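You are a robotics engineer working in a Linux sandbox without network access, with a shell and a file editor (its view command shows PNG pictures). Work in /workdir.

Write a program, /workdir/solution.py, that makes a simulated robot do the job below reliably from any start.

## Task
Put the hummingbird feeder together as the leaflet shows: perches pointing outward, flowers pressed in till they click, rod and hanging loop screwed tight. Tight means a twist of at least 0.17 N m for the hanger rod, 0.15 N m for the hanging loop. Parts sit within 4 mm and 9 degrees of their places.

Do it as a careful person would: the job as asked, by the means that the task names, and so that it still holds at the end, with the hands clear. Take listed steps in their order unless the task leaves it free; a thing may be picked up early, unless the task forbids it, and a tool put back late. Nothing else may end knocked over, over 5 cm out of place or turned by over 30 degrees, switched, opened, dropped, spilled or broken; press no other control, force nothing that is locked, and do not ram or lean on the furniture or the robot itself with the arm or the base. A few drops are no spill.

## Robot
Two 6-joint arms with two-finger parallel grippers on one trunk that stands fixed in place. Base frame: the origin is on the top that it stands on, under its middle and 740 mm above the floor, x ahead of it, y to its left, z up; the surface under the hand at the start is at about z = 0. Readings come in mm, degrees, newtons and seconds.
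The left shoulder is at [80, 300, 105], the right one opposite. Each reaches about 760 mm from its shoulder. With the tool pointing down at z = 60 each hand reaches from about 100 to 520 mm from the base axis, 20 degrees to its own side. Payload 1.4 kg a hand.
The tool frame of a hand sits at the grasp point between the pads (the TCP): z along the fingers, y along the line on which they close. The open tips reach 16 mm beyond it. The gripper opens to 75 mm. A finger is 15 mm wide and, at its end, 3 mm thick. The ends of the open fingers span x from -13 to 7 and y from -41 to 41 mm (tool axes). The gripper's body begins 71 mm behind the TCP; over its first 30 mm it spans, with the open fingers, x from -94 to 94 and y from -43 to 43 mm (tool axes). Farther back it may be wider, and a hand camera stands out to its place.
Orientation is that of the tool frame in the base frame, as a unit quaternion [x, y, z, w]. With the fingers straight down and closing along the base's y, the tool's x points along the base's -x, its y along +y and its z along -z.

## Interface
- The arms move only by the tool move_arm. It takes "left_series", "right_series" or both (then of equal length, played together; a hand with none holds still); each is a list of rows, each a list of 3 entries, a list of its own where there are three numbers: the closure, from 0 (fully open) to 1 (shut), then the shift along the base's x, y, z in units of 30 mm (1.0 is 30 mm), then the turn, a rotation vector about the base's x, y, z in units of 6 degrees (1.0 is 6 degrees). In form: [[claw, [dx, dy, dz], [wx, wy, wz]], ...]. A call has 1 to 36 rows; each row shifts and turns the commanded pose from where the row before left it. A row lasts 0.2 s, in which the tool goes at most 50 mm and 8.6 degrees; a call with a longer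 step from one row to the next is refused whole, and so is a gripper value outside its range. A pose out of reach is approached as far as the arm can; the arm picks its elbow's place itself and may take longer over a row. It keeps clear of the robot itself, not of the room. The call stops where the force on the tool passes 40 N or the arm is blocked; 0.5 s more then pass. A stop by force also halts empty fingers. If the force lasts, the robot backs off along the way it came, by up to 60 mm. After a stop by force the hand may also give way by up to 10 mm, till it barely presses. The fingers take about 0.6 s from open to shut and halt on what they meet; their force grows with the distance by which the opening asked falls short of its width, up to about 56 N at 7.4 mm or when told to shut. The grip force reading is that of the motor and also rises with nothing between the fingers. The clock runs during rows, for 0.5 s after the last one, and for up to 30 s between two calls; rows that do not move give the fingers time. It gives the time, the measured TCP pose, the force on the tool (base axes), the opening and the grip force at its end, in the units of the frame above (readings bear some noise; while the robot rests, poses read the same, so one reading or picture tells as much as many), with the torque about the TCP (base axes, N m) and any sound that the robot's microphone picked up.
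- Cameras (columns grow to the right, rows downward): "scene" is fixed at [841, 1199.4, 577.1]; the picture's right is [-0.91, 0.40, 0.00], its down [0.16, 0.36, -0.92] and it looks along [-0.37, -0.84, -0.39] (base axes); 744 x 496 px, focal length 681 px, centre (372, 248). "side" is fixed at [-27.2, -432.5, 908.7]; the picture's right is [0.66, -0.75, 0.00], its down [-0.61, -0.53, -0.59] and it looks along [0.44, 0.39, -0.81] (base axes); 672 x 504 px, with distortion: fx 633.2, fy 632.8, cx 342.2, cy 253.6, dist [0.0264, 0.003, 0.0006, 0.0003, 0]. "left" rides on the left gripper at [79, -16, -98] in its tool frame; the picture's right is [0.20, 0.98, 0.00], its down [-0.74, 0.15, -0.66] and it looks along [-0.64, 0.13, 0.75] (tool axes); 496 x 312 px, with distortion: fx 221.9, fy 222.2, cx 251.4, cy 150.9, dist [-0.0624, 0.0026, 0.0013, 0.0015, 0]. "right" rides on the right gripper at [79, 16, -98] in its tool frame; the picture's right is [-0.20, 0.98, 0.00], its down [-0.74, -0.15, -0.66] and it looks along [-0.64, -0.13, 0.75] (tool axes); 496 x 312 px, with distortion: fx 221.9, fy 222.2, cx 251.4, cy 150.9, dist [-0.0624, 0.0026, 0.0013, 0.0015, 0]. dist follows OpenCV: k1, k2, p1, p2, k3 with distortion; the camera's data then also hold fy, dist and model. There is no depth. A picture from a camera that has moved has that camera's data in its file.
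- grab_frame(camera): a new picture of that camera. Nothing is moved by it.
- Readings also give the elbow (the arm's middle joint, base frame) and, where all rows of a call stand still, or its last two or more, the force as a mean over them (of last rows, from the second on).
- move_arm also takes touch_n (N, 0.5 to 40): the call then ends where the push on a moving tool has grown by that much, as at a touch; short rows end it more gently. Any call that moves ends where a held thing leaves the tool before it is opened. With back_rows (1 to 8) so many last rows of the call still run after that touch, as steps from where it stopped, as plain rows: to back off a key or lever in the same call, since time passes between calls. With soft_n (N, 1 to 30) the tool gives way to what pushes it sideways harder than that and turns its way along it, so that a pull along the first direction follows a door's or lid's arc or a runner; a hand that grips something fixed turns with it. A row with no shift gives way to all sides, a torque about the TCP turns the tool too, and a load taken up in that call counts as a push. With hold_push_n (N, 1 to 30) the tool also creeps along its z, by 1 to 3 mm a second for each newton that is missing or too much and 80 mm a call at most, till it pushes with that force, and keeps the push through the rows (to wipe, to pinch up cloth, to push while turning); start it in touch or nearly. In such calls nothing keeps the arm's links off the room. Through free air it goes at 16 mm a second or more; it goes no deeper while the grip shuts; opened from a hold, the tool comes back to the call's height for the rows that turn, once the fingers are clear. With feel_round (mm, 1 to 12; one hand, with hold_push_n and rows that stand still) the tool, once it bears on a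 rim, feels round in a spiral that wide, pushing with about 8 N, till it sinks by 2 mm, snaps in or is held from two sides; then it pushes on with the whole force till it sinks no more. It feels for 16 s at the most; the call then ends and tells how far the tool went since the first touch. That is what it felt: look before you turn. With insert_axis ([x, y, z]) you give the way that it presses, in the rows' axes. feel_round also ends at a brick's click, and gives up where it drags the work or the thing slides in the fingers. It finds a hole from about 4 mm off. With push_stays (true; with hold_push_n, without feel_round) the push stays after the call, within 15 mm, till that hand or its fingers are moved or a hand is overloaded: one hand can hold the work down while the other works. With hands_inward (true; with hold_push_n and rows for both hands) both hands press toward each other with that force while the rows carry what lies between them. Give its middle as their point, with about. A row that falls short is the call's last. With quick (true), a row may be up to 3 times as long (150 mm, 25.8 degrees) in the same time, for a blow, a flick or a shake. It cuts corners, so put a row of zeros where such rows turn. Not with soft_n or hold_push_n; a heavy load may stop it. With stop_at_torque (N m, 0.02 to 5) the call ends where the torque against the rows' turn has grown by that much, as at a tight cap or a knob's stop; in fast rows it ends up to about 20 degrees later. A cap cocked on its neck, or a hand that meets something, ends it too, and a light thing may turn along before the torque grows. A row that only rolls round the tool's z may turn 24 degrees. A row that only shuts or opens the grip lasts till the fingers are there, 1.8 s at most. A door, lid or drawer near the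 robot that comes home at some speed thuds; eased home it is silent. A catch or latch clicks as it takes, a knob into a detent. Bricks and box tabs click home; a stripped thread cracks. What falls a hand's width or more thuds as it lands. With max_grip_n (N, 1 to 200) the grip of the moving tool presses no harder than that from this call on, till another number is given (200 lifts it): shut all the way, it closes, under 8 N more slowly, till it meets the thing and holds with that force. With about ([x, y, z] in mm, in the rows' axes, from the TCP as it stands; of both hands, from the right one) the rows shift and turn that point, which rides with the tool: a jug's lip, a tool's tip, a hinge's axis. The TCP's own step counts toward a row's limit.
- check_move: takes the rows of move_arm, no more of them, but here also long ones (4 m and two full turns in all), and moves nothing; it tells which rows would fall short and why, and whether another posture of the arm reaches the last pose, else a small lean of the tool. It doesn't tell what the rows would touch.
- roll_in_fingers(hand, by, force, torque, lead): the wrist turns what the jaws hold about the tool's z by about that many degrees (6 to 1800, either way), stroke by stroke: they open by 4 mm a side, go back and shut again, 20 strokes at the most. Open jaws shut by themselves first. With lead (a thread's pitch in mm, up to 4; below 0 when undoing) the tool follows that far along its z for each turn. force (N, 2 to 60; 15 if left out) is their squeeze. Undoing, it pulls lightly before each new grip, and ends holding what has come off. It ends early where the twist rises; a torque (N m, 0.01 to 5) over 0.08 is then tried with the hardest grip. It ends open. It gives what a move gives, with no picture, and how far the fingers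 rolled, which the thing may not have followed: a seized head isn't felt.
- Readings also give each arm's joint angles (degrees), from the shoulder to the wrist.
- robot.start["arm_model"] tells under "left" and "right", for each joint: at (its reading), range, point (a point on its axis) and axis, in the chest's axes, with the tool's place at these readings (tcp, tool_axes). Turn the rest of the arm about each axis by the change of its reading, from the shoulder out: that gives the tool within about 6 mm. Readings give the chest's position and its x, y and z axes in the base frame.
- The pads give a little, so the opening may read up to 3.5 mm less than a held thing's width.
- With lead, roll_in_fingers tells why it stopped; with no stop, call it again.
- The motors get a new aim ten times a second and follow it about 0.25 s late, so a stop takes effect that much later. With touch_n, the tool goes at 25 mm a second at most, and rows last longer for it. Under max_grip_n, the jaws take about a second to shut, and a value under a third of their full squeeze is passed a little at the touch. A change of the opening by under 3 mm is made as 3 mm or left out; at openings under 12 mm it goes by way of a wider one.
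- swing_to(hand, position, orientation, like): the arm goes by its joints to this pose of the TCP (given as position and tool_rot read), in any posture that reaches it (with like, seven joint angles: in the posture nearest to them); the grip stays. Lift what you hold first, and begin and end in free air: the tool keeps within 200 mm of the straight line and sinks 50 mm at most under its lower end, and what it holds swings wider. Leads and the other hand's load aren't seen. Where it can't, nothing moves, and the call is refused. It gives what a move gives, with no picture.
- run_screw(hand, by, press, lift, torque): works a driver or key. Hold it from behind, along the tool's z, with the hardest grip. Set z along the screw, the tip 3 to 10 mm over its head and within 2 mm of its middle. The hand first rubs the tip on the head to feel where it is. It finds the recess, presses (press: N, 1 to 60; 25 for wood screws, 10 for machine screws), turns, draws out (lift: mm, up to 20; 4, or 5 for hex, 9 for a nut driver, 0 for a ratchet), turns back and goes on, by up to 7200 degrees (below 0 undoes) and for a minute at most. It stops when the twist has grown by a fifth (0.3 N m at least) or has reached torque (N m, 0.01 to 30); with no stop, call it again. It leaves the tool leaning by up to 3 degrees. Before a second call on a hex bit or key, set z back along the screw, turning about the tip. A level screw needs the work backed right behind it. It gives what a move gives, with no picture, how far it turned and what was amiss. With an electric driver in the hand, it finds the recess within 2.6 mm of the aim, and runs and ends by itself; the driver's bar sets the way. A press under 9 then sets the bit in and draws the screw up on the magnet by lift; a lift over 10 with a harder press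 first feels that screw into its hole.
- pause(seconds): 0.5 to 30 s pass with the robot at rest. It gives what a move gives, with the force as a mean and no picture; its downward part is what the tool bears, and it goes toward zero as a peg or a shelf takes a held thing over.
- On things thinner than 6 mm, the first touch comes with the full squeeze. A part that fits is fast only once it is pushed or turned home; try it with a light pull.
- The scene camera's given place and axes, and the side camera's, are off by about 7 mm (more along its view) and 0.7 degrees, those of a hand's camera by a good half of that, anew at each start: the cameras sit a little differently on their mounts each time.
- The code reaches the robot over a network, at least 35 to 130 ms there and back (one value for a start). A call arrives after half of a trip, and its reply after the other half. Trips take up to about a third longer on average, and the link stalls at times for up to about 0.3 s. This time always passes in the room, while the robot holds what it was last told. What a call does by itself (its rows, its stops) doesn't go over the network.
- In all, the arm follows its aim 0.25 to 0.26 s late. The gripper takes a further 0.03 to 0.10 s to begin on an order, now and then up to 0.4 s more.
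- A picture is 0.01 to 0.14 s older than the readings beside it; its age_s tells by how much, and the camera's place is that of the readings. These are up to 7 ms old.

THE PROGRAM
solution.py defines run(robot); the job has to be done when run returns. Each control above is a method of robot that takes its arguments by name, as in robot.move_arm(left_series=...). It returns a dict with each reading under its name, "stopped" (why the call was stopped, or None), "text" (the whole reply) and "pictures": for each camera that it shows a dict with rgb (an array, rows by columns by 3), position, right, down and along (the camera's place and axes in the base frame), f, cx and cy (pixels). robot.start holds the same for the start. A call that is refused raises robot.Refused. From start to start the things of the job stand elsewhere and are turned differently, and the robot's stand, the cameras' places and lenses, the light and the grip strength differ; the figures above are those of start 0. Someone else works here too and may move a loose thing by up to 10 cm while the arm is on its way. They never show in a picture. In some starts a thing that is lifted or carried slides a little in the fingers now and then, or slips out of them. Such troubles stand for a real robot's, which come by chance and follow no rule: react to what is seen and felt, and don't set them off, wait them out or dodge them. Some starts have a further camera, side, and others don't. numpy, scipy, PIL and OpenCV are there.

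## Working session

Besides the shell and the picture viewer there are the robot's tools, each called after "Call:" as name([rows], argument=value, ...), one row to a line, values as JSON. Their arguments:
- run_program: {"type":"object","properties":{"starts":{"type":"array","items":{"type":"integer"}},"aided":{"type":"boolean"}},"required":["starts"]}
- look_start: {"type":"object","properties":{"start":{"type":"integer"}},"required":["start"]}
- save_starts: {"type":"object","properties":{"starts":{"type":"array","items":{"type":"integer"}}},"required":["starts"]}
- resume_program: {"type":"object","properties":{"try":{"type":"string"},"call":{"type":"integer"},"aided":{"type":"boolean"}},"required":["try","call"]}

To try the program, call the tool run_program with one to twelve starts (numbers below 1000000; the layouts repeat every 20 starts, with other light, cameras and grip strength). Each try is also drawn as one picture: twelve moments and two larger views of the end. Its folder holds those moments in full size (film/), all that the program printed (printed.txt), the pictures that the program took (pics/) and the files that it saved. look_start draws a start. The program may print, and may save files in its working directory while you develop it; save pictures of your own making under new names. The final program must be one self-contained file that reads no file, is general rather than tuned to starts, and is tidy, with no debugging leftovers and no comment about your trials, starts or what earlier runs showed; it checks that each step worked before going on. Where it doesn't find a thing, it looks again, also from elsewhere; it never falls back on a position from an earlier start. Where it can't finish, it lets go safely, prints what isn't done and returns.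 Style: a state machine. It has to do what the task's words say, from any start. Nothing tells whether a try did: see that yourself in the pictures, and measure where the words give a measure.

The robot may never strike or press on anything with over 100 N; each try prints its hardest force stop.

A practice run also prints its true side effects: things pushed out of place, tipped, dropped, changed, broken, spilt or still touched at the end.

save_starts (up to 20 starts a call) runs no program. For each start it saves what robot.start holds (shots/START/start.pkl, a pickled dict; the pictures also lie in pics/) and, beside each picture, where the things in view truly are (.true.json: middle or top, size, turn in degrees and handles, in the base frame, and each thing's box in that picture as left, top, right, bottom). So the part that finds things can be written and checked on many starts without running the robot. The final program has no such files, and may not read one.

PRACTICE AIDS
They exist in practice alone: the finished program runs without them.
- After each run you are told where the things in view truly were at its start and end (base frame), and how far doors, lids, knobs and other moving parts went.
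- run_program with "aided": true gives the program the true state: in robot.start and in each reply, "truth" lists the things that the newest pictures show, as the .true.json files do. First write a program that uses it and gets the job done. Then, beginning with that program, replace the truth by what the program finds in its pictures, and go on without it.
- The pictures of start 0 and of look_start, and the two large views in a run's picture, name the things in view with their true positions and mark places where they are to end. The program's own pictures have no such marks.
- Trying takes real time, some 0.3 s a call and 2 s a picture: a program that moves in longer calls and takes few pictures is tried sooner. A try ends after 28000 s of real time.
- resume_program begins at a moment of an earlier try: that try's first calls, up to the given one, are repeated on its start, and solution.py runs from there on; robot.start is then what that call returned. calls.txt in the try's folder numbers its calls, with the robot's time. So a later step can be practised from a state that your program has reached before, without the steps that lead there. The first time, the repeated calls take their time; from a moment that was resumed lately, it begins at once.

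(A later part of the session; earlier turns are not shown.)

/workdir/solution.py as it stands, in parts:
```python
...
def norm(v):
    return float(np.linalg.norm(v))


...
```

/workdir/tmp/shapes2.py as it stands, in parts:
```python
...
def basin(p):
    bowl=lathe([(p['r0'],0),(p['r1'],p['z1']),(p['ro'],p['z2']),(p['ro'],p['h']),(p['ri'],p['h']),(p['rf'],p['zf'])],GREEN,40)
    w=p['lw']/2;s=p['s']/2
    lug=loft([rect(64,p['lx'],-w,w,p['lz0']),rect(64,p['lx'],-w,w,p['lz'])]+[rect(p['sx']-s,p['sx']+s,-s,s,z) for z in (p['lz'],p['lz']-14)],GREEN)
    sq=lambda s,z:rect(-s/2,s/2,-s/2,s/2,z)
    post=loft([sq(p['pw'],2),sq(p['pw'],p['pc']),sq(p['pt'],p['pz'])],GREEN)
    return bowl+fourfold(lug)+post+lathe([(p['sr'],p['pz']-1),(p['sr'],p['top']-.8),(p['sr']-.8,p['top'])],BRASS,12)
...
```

Call:
run_program(starts=[427,429,430,431,432,437])

```text
start 427: the program ran to its end; ended at 1564 s after 717 calls; force stops 0; side effects: none; picture: runs/099_start427/film.png
truly, at the start (base frame, mm): feeder basin middle [229.0, 106.0, 34.0], turned -77.0 degrees; feeder cover middle [242.0, -192.0, 10.0], turned -103.0 degrees; bird perch middle [197.0, 482.0, 6.0], turned -45.0 degrees; bird perch middle [305.0, 435.0, 14.0], turned 36.0 degrees; bird perch middle [199.0, 349.0, 6.0], turned -47.0 degrees; bird perch middle [532.0, 353.0, 6.0], turned 47.0 degrees; ant moat middle [519.0, -274.0, 10.0], turned 115.0 degrees; feeding flower middle [513.0, 491.0, 11.0], turned -102.0 degrees; feeding flower middle [363.0, 538.0, 11.0], turned 62.0 degrees; feeding flower middle [385.0, 159.0, 11.0], turned 6.0 degrees; feeding flower middle [496.0, 239.0, 11.0], turned 144.0 degrees; hanger rod middle [470.0, -110.0, 66.0], turned -90.0 degrees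; hanging loop middle [425.0, -279.0, 8.0], turned 1.0 degrees; leaflet middle [644.0, 66.0, 133.0], turned -90.0 degrees
truly, at the end (base frame, mm): feeder basin middle [253.0, 19.0, 34.0], turned -50.0 degrees; feeder cover middle [253.0, 19.0, 44.0], turned -51.0 degrees; bird perch middle [329.0, 83.0, 24.0], turned 40.0 degrees; bird perch middle [188.0, 96.0, 24.0], turned 130.0 degrees; bird perch middle [317.0, -58.0, 24.0], turned -50.0 degrees; bird perch middle [176.0, -46.0, 24.0], turned -140.0 degrees; ant moat middle [253.0, 19.0, 139.0], turned 163.0 degrees; feeding flower middle [284.0, -20.0, 40.0], turned -124.0 degrees; feeding flower middle [292.0, 50.0, 40.0], turned 6.0 degrees; feeding flower middle [221.0, 58.0, 40.0], turned 9.0 degrees; feeding flower middle [214.0, -12.0, 40.0], turned 138.0 degrees; hanger rod middle [253.0, 19.0, 107.0], turned -97.0 degrees; hanging loop middle [252.0, 19.0, 174.0], turned -177.0 degrees
perch 1 is on
perch 2 is on
perch 3 is on
perch 4 is on
cover 1 is on
flower 1 is on
flower 2 is on
flower 3 is on
flower 4 is on
rod 1 is on
rod is tight, at about 0.40 N m
moat 1 is on
loop 1 is on
loop is tight, at about 0.32 N m
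the feeder is together

start 429: the program ran to its end; ended at 1663 s after 861 calls; force stops 0; side effects: none; picture: runs/099_start429/film.png
truly, at the start (base frame, mm): feeder basin middle [377.0, 90.0, 34.0], turned 89.0 degrees; feeder cover middle [173.0, -69.0, 10.0], turned -95.0 degrees; bird perch middle [373.0, 220.0, 6.0], turned -90.0 degrees; bird perch middle [504.0, 294.0, 6.0], turned 101.0 degrees; bird perch middle [249.0, 360.0, 6.0], turned 50.0 degrees; bird perch middle [416.0, 610.0, 6.0], turned -6.0 degrees; ant moat middle [436.0, -209.0, 19.0], turned 89.0 degrees; feeding flower middle [266.0, 508.0, 11.0], turned 95.0 degrees; feeding flower middle [511.0, 481.0, 11.0], turned 64.0 degrees; feeding flower middle [513.0, 408.0, 11.0], turned -173.0 degrees; feeding flower middle [308.0, 237.0, 11.0], turned -174.0 degrees; hanger rod middle [470.0, -110.0, 66.0], turned -90.0 degrees; hanging loop middle [518.0, -240.0, 8.0], turned -114.0 degrees
truly, at the end (base frame, mm): feeder basin middle [326.0, 20.0, 34.0], turned 72.0 degrees; feeder cover middle [326.0, 20.0, 44.0], turned -18.0 degrees; bird perch middle [296.0, -75.0, 24.0], turned -108.0 degrees; bird perch middle [357.0, 116.0, 24.0], turned 72.0 degrees; bird perch middle [421.0, -11.0, 24.0], turned -18.0 degrees; bird perch middle [230.0, 50.0, 24.0], turned 162.0 degrees; ant moat middle [326.0, 20.0, 139.0], turned 20.0 degrees; feeding flower middle [341.0, 68.0, 40.0], turned 53.0 degrees; feeding flower middle [373.0, 5.0, 40.0], turned 40.0 degrees; feeding flower middle [310.0, -28.0, 40.0], turned 153.0 degrees; feeding flower middle [278.0, 35.0, 40.0], turned -174.0 degrees; hanger rod middle [326.0, 20.0, 107.0], turned -126.0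 degrees; hanging loop middle [326.0, 21.0, 174.0], turned 52.0 degrees
perch 1 is on
perch 2 is on
perch 3 is on
perch 4 is on
line_up: the right arm was stopped: stopped in row 5 (right hand): the held thing left the tool; the commanded pose is now the measured one
cover 1 is on
flower 1 is on
flower 2 is on
flower 3 is on
flower 4 is on
rod 1 is on
rod is tight, at about 0.34 N m
moat 1 is on
loop 1 is on
loop is tight, at about 0.40 N m
the feeder is together

start 430: the program ran to its end; ended at 1683 s after 804 calls; force stops 0; side effects: none; picture: runs/099_start430/film.png
truly, at the start (base frame, mm): feeder basin middle [400.0, 0.0, 34.0], turned -90.0 degrees; feeder cover middle [266.0, -252.0, 10.0], turned -28.0 degrees; bird perch middle [424.0, 482.0, 6.0], turned -80.0 degrees; bird perch middle [298.0, 140.0, 6.0], turned -153.0 degrees; bird perch middle [148.0, 24.0, 6.0], turned 132.0 degrees; bird perch middle [235.0, -107.0, 6.0], turned 165.0 degrees; ant moat middle [540.0, -313.0, 10.0], turned -147.0 degrees; feeding flower middle [435.0, 421.0, 10.0], turned 77.0 degrees; feeding flower middle [477.0, 146.0, 11.0], turned 59.0 degrees; feeding flower middle [500.0, 214.0, 11.0], turned 106.0 degrees; feeding flower middle [527.0, 53.0, 11.0], turned 16.0 degrees; hanger rod middle [470.0, -210.0, 66.0], turned -90.0 degrees; hanging loop middle [421.0, -408.0, 8.0], turned 174.0 degrees; leaflet middle [672.0, -31.0, 133.0], turned -90.0 degrees
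truly, at the end (base frame, mm): feeder basin middle [268.0, 10.0, 34.0], turned -60.0 degrees; feeder cover middle [268.0, 10.0, 44.0], turned 30.0 degrees; bird perch middle [318.0, -77.0, 24.0], turned -60.0 degrees; bird perch middle [356.0, 59.0, 24.0], turned 30.0 degrees; bird perch middle [181.0, -40.0, 24.0], turned -150.0 degrees; bird perch middle [218.0, 97.0, 24.0], turned 120.0 degrees; ant moat middle [268.0, 10.0, 139.0], turned -113.0 degrees; feeding flower middle [225.0, -15.0, 40.0], turned -3.0 degrees; feeding flower middle [243.0, 54.0, 40.0], turned 57.0 degrees; feeding flower middle [312.0, 36.0, 40.0], turned 113.0 degrees; feeding flower middle [294.0, -33.0, 40.0], turned -30.0 degrees; hanger rod middle [268.0, 10.0, 107.0], turned -59.0 degrees; hanging loop middle [268.0, 10.0, 174.0], turned 150.0 degrees
perch 1 is on
perch 2 is on
perch 3 is on
perch 4 is on
cover 1 is on
flower 1 is on
flower 2 is on
grasp: the left arm was stopped: stopped in row 6 (left hand): the held thing left the tool; the commanded pose is now the measured one
flower 3 is on
flower 4 is on
rod 1 is on
rod is tight, at about 0.43 N m
moat 1 is on
line_up: the right arm was stopped: stopped in row 13 (right hand): the held thing left the tool; the commanded pose is now the measured one
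loop 1 is on
loop is tight, at about 0.40 N m
the feeder is together

start 431: the program ran to its end; ended at 2177 s after 988 calls; force stops 0; side effects: none; picture: runs/099_start431/film.png
truly, at the start (base frame, mm): feeder basin middle [291.0, -22.0, 34.0], turned 92.0 degrees; feeder cover middle [244.0, -241.0, 10.0], turned -83.0 degrees; bird perch middle [442.0, 220.0, 6.0], turned -63.0 degrees; bird perch middle [162.0, 115.0, 6.0], turned -81.0 degrees; bird perch middle [527.0, 326.0, 6.0], turned 79.0 degrees; bird perch middle [160.0, 299.0, 6.0], turned 98.0 degrees; ant moat middle [393.0, -447.0, 10.0], turned 80.0 degrees; feeding flower middle [363.0, 419.0, 11.0], turned -165.0 degrees; feeding flower middle [383.0, 374.0, 10.0], turned 164.0 degrees; feeding flower middle [264.0, 338.0, 10.0], turned 81.0 degrees; feeding flower middle [240.0, 153.0, 11.0], turned 47.0 degrees; hanger rod middle [420.0, -260.0, 66.0], turned -90.0 degrees; hanging loop middle [449.0, -321.0, 14.0], turned -33.0 degrees; leaflet middle [588.0, 52.0, 133.0], turned -88.0 degrees
truly, at the end (base frame, mm): feeder basin middle [292.0, -26.0, 34.0], turned 89.0 degrees; feeder cover middle [291.0, -27.0, 44.0], turned -91.0 degrees; bird perch middle [392.0, -28.0, 24.0], turned -1.0 degrees; bird perch middle [290.0, -127.0, 24.0], turned -91.0 degrees; bird perch middle [292.0, 74.0, 24.0], turned 89.0 degrees; bird perch middle [191.0, -26.0, 24.0], turned 179.0 degrees; ant moat middle [291.0, -27.0, 139.0], turned 132.0 degrees; feeding flower middle [241.0, -25.0, 40.0], turned 138.0 degrees; feeding flower middle [290.0, -77.0, 40.0], turned -61.0 degrees; feeding flower middle [341.0, -28.0, 40.0], turned 144.0 degrees; feeding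 flower middle [292.0, 23.0, 40.0], turned 40.0 degrees; hanger rod middle [292.0, -26.0, 107.0], turned -79.0 degrees; hanging loop middle [291.0, -26.0, 174.0], turned 115.0 degrees
perch 1 is on
perch 2 is on
perch 3 is on
perch 4 is on
cover 1 is on
flower 1 is on
flower 2 is on
line_up: the left arm was stopped: stopped in row 6 (left hand): the held thing left the tool; the commanded pose is now the measured one
flower 3 is on
flower 4 is on
rod 1 is on
rod is tight, at about 0.36 N m
moat 1 is on
lay_down: the right arm was stopped: stopped in row 34 (right hand): the held thing left the tool; the commanded pose is now the measured one
loop 1 is on
loop is tight, at about 0.47 N m
the feeder is together

start 432: the program ran to its end; ended at 1788 s after 827 calls; force stops 0; side effects: none; picture: runs/099_start432/film.png
truly, at the start (base frame, mm): feeder basin middle [349.0, 189.0, 34.0], turned 115.0 degrees; feeder cover middle [164.0, -61.0, 10.0], turned -148.0 degrees; bird perch middle [247.0, 454.0, 12.0], turned -40.0 degrees; bird perch middle [283.0, 629.0, 6.0], turned 46.0 degrees; bird perch middle [287.0, 359.0, 15.0], turned 0.0 degrees; bird perch middle [156.0, 195.0, 6.0], turned 165.0 degrees; ant moat middle [500.0, -134.0, 10.0], turned 101.0 degrees; feeding flower middle [206.0, 360.0, 11.0], turned -70.0 degrees; feeding flower middle [467.0, 387.0, 11.0], turned 121.0 degrees; feeding flower middle [455.0, 546.0, 11.0], turned 113.0 degrees; feeding flower middle [408.0, 390.0, 11.0], turned -66.0 degrees; hanger rod middle [420.0, -60.0, 66.0], turned -90.0 degrees; hanging loop middle [407.0, -150.0, 19.0], turned -34.0 degrees; leaflet middle [620.0, 158.0, 133.0], turned -87.0 degrees
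truly, at the end (base frame, mm): feeder basin middle [301.0, 49.0, 34.0], turned 83.0 degrees; feeder cover middle [301.0, 49.0, 44.0], turned -96.0 degrees; bird perch middle [313.0, 148.0, 24.0], turned 83.0 degrees; bird perch middle [290.0, -51.0, 24.0], turned -97.0 degrees; bird perch middle [401.0, 37.0, 24.0], turned -7.0 degrees; bird perch middle [201.0, 60.0, 24.0], turned 173.0 degrees; ant moat middle [300.0, 49.0, 139.0], turned 112.0 degrees; feeding flower middle [306.0, 99.0, 40.0], turned -95.0 degrees; feeding flower middle [251.0, 54.0, 40.0], turned 108.0 degrees; feeding flower middle [296.0, -1.0, 40.0], turned 174.0 degrees; feeding flower middle [351.0, 44.0, 40.0], turned -62.0 degrees; hanger rod middle [301.0, 49.0, 107.0], turned -104.0 degrees; hanging loop middle [300.0, 49.0, 174.0], turned 153.0 degrees
perch 1 is on
perch 2 is on
perch 3 is on
perch 4 is on
cover 1 is on
flower 1 is on
flower 2 is on
flower 3 is on
flower 4 is on
rod 1 is on
rod is tight, at about 0.45 N m
moat 1 is on
loop 1 is on
loop is tight, at about 0.41 N m
the feeder is together

start 437: the program ran to its end; ended at 1771 s after 820 calls; force stops 0; side effects: none; picture: runs/099_start437/film.png
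truly, at the start (base frame, mm): feeder basin middle [228.0, 67.0, 34.0], turned -31.0 degrees; feeder cover middle [226.0, -208.0, 10.0], turned -29.0 degrees; bird perch middle [416.0, 149.0, 6.0], turned -20.0 degrees; bird perch middle [286.0, 257.0, 19.0], turned 16.0 degrees; bird perch middle [431.0, 286.0, 6.0], turned -13.0 degrees; bird perch middle [407.0, 486.0, 6.0], turned -21.0 degrees; ant moat middle [307.0, -384.0, 10.0], turned 141.0 degrees; feeding flower middle [487.0, 289.0, 11.0], turned -54.0 degrees; feeding flower middle [267.0, 372.0, 10.0], turned 63.0 degrees; feeding flower middle [416.0, 9.0, 11.0], turned 167.0 degrees; feeding flower middle [218.0, 346.0, 11.0], turned 162.0 degrees; hanger rod middle [420.0, -210.0, 66.0], turned -90.0 degrees; hanging loop middle [467.0, -399.0, 8.0], turned -20.0 degrees; leaflet middle [604.0, -73.0, 133.0], turned -96.0 degrees
truly, at the end (base frame, mm): feeder basin middle [250.0, 23.0, 34.0], turned -61.0 degrees; feeder cover middle [249.0, 23.0, 44.0], turned 29.0 degrees; bird perch middle [201.0, 110.0, 24.0], turned 119.0 degrees; bird perch middle [337.0, 72.0, 24.0], turned 29.0 degrees; bird perch middle [162.0, -26.0, 24.0], turned -151.0 degrees; bird perch middle [298.0, -65.0, 24.0], turned -61.0 degrees; ant moat middle [250.0, 23.0, 139.0], turned 152.0 degrees; feeding flower middle [293.0, 48.0, 40.0], turned -59.0 degrees; feeding flower middle [274.0, -20.0, 40.0], turned 99.0 degrees; feeding flower middle [205.0, -1.0, 40.0], turned 129.0 degrees; feeding flower middle [224.0, 67.0, 40.0], turned 144.0 degrees; hanger rod middle [250.0, 23.0, 107.0], turned -76.0 degrees; hanging loop middle [249.0, 23.0, 174.0], turned -163.0 degrees
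perch 1 is on
push_home: the perch did not go home
push_home: the perch did not go home
push_home: the perch did not go home
push_home: the perch did not go home
perch 2 is on
perch 3 is on
perch 4 is on
cover 1 is on
flower 1 is on
flower 2 is on
flower 3 is on
flower 4 is on
rod 1 is on
rod is tight, at about 0.38 N m
moat 1 is on
loop 1 is on
loop is tight, at about 0.42 N m
the feeder is together
```

```bash
cd /workdir && cmp solution.py tmp/solution_098.py && echo same && for d in runs/098_* runs/099_*; do echo "== $d"; grep -v " is on$" $d/printed.txt; done; ls runs/099_start437 runs/099_start437/film; echo; grep -nE "open\(|pickle|np\.load|imread|imwrite|truth|\.true" solution.py | head; grep -nE "^(import|from) " solution.py
```

```text
same
== runs/098_start426
rod is tight, at about 0.38 N m
grasp: the right arm was stopped: stopped in row 10 (right hand): the held thing left the tool; the commanded pose is now the measured one
line_up: the moat has slipped in the fingers
approach: the moat is not as it was seen
loop is tight, at about 0.42 N m
the feeder is together
== runs/098_start434
rod is tight, at about 0.45 N m
loop is tight, at about 0.40 N m
the feeder is together
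== runs/098_start439
rod is tight, at about 0.41 N m
grasp: the moat is not as it was seen
loop is tight, at about 0.40 N m
the feeder is together
== runs/098_start444
rod is tight, at about 0.45 N m
loop is tight, at about 0.47 N m
the feeder is together
== runs/098_start478
rod is tight, at about 0.33 N m
loop is tight, at about 0.42 N m
the feeder is together
== runs/098_start498
rod is tight, at about 0.47 N m
loop is tight, at about 0.41 N m
the feeder is together
== runs/099_start427
rod is tight, at about 0.40 N m
loop is tight, at about 0.32 N m
the feeder is together
== runs/099_start429
line_up: the right arm was stopped: stopped in row 5 (right hand): the held thing left the tool; the commanded pose is now the measured one
rod is tight, at about 0.34 N m
loop is tight, at about 0.40 N m
the feeder is together
== runs/099_start430
grasp: the left arm was stopped: stopped in row 6 (left hand): the held thing left the tool; the commanded pose is now the measured one
rod is tight, at about 0.43 N m
line_up: the right arm was stopped: stopped in row 13 (right hand): the held thing left the tool; the commanded pose is now the measured one
loop is tight, at about 0.40 N m
the feeder is together
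== runs/099_start431
line_up: the left arm was stopped: stopped in row 6 (left hand): the held thing left the tool; the commanded pose is now the measured one
rod is tight, at about 0.36 N m
lay_down: the right arm was stopped: stopped in row 34 (right hand): the held thing left the tool; the commanded pose is now the measured one
loop is tight, at about 0.47 N m
the feeder is together
== runs/099_start432
rod is tight, at about 0.45 N m
loop is tight, at about 0.41 N m
the feeder is together
== runs/099_start437
push_home: the perch did not go home
push_home: the perch did not go home
push_home: the perch did not go home
push_home: the perch did not go home
rod is tight, at about 0.38 N m
loop is tight, at about 0.42 N m
the feeder is together
runs/099_start437:
calls.txt
film
film.png
pics
printed.txt
solution.py

runs/099_start437/film:
00_0s.png
01_48s.png
02_104s.png
03_170s.png
04_281s.png
05_397s.png
06_620s.png
07_859s.png
08_1058s.png
09_1242s.png
10_1540s.png
11_1771s.png

2:import contextlib
3:import copy
4:import itertools
6:import cv2
7:import numpy as np
8:from scipy.optimize import least_squares
9:from scipy.spatial import cKDTree
10:from scipy.spatial.transform import Rotation
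```

View /workdir/runs/099_start437/film.png

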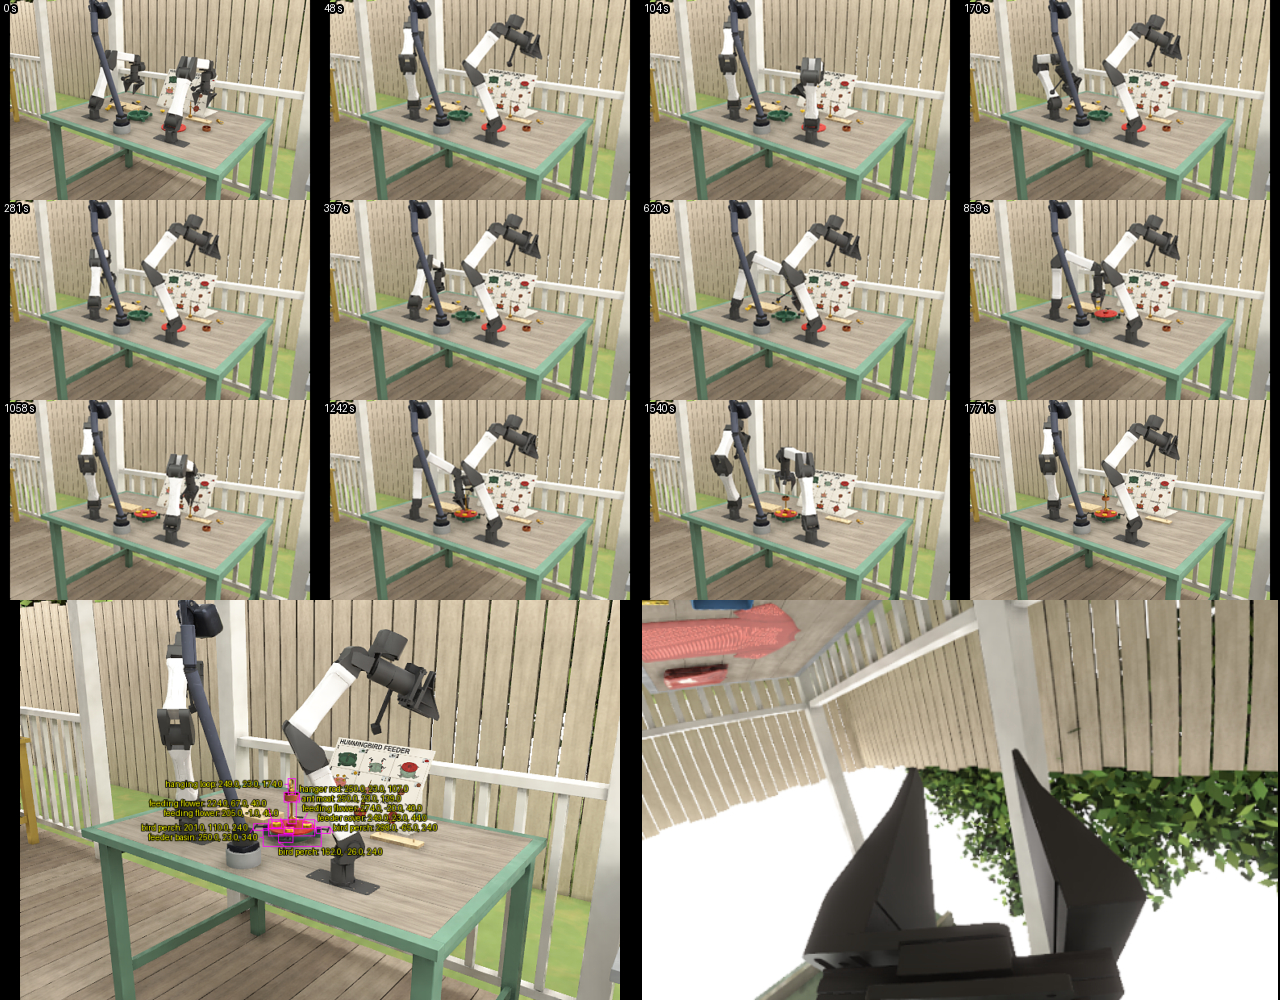

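View /workdir/runs/099_start431/film.png

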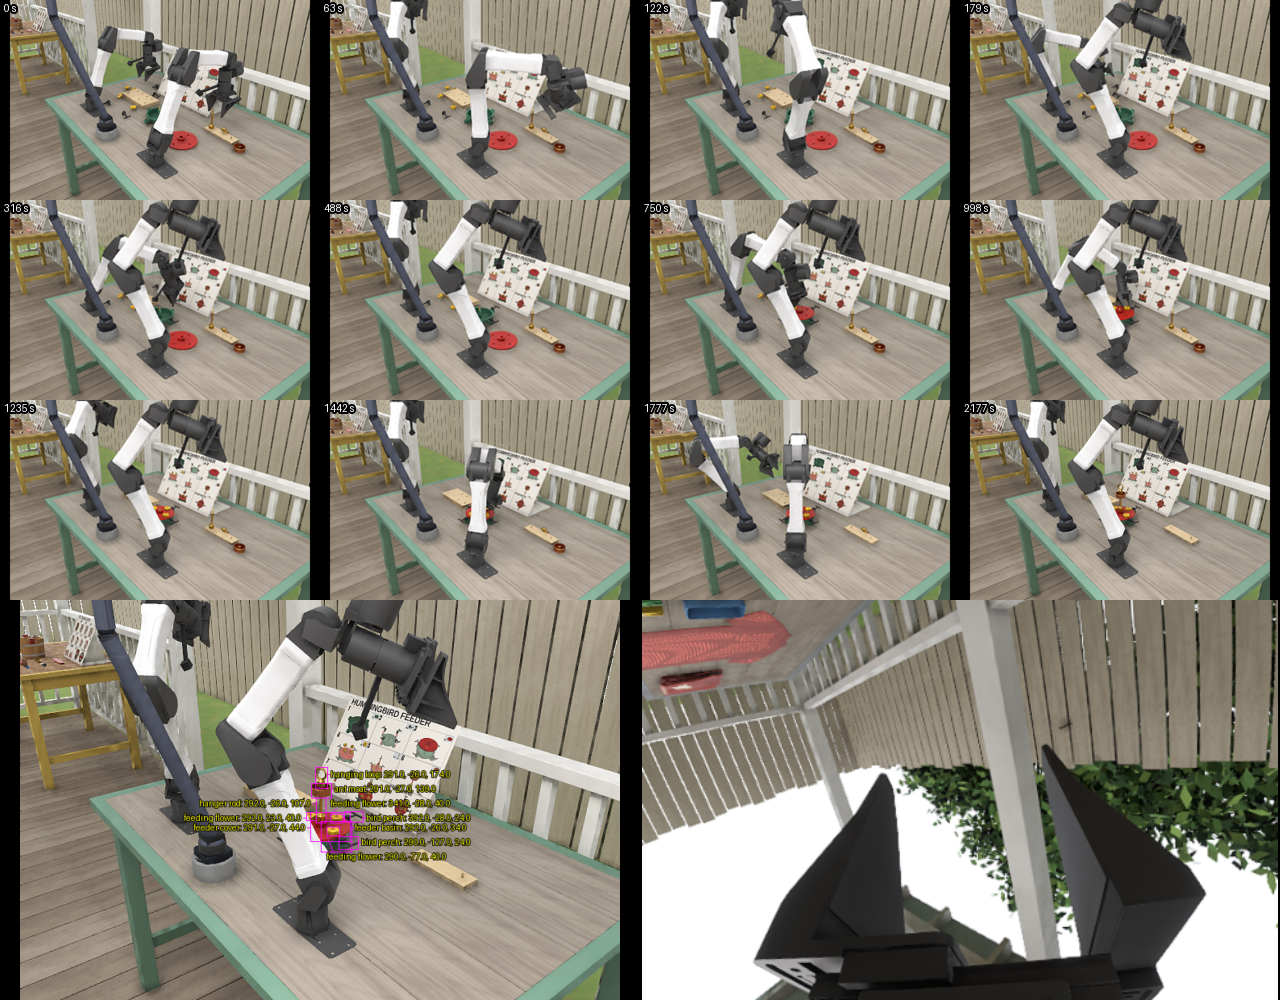

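```bash
cd /workdir && python3 - <<'E'
import numpy as np
# basin(x,y,turn), cover, perches(x,y,z,turn), flowers, rod, moat, loop -- true end poses as reported
R={
427:((253,19,-50),(253,19,44),[(329,83,24,40),(188,96,24,130),(317,-58,24,-50),(176,-46,24,-140)],[(284,-20,40),(292,50,40),(221,58,40),(214,-12,40)],(253,19,107),(253,19,139),(252,19,174)),
429:((326,20,72),(326,20,44),[(296,-75,24,-108),(357,116,24,72),(421,-11,24,-18),(230,50,24,162)],[(341,68,40),(373,5,40),(310,-28,40),(278,35,40)],(326,20,107),(326,20,139),(326,21,174)),
430:((268,10,-60),(268,10,44),[(318,-77,24,-60),(356,59,24,30),(181,-40,24,-150),(218,97,24,120)],[(225,-15,40),(243,54,40),(312,36,40),(294,-33,40)],(268,10,107),(268,10,139),(268,10,174)),
431:((292,-26,89),(291,-27,44),[(392,-28,24,-1),(290,-127,24,-91),(292,74,24,89),(191,-26,24,179)],[(241,-25,40),(290,-77,40),(341,-28,40),(292,23,40)],(292,-26,107),(291,-27,139),(291,-26,174)),
432:((301,49,83),(301,49,44),[(313,148,24,83),(290,-51,24,-97),(401,37,24,-7),(201,60,24,173)],[(306,99,40),(251,54,40),(296,-1,40),(351,44,40)],(301,49,107),(300,49,139),(300,49,174)),
437:((250,23,-61),(249,23,44),[(201,110,24,119),(337,72,24,29),(162,-26,24,-151),(298,-65,24,-61)],[(293,48,40),(274,-20,40),(205,-1,40),(224,67,40)],(250,23,107),(250,23,139),(249,23,174))}
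for s,(b,c,P,F,r,m,l) in R.items():
    o=np.array(b[:2],float); dirs=np.radians(b[2]+90*np.arange(4)); U=np.c_[np.cos(dirs),np.sin(dirs)]
    e=lambda p,rad,z:min(np.linalg.norm(np.r_[np.array(p[:2])-o-rad*u,p[2]-z]) for u in U)
    ang=max(abs((p[3]-np.degrees(np.arctan2(p[1]-o[1],p[0]-o[0]))+180)%360-180) for p in P)
    print(s,'perch %.1f mm, %.1f deg off outward | flower %.1f | axis parts %.1f'%(max(e(p,100,24) for p in P),ang,max(e(f,50,40) for f in F),max(e(c,0,44),e(r,0,107),e(m,0,139),e(l,0,174))))
E
cmp solution.py runs/099_start437/solution.py && echo "solution.py is the file that was tried"
```

```text
427 perch 0.8 mm, 0.3 deg off outward | flower 1.3 | axis parts 1.0
429 perch 1.3 mm, 0.6 deg off outward | flower 0.7 | axis parts 1.0
430 perch 1.7 mm, 0.9 deg off outward | flower 1.2 | axis parts 0.0
431 perch 2.0 mm, 1.0 deg off outward | flower 1.5 | axis parts 1.4
432 perch 1.4 mm, 0.7 deg off outward | flower 1.2 | axis parts 1.0
437 perch 0.7 mm, 0.4 deg off outward | flower 1.8 | axis parts 1.0
solution.py is the file that was tried
```

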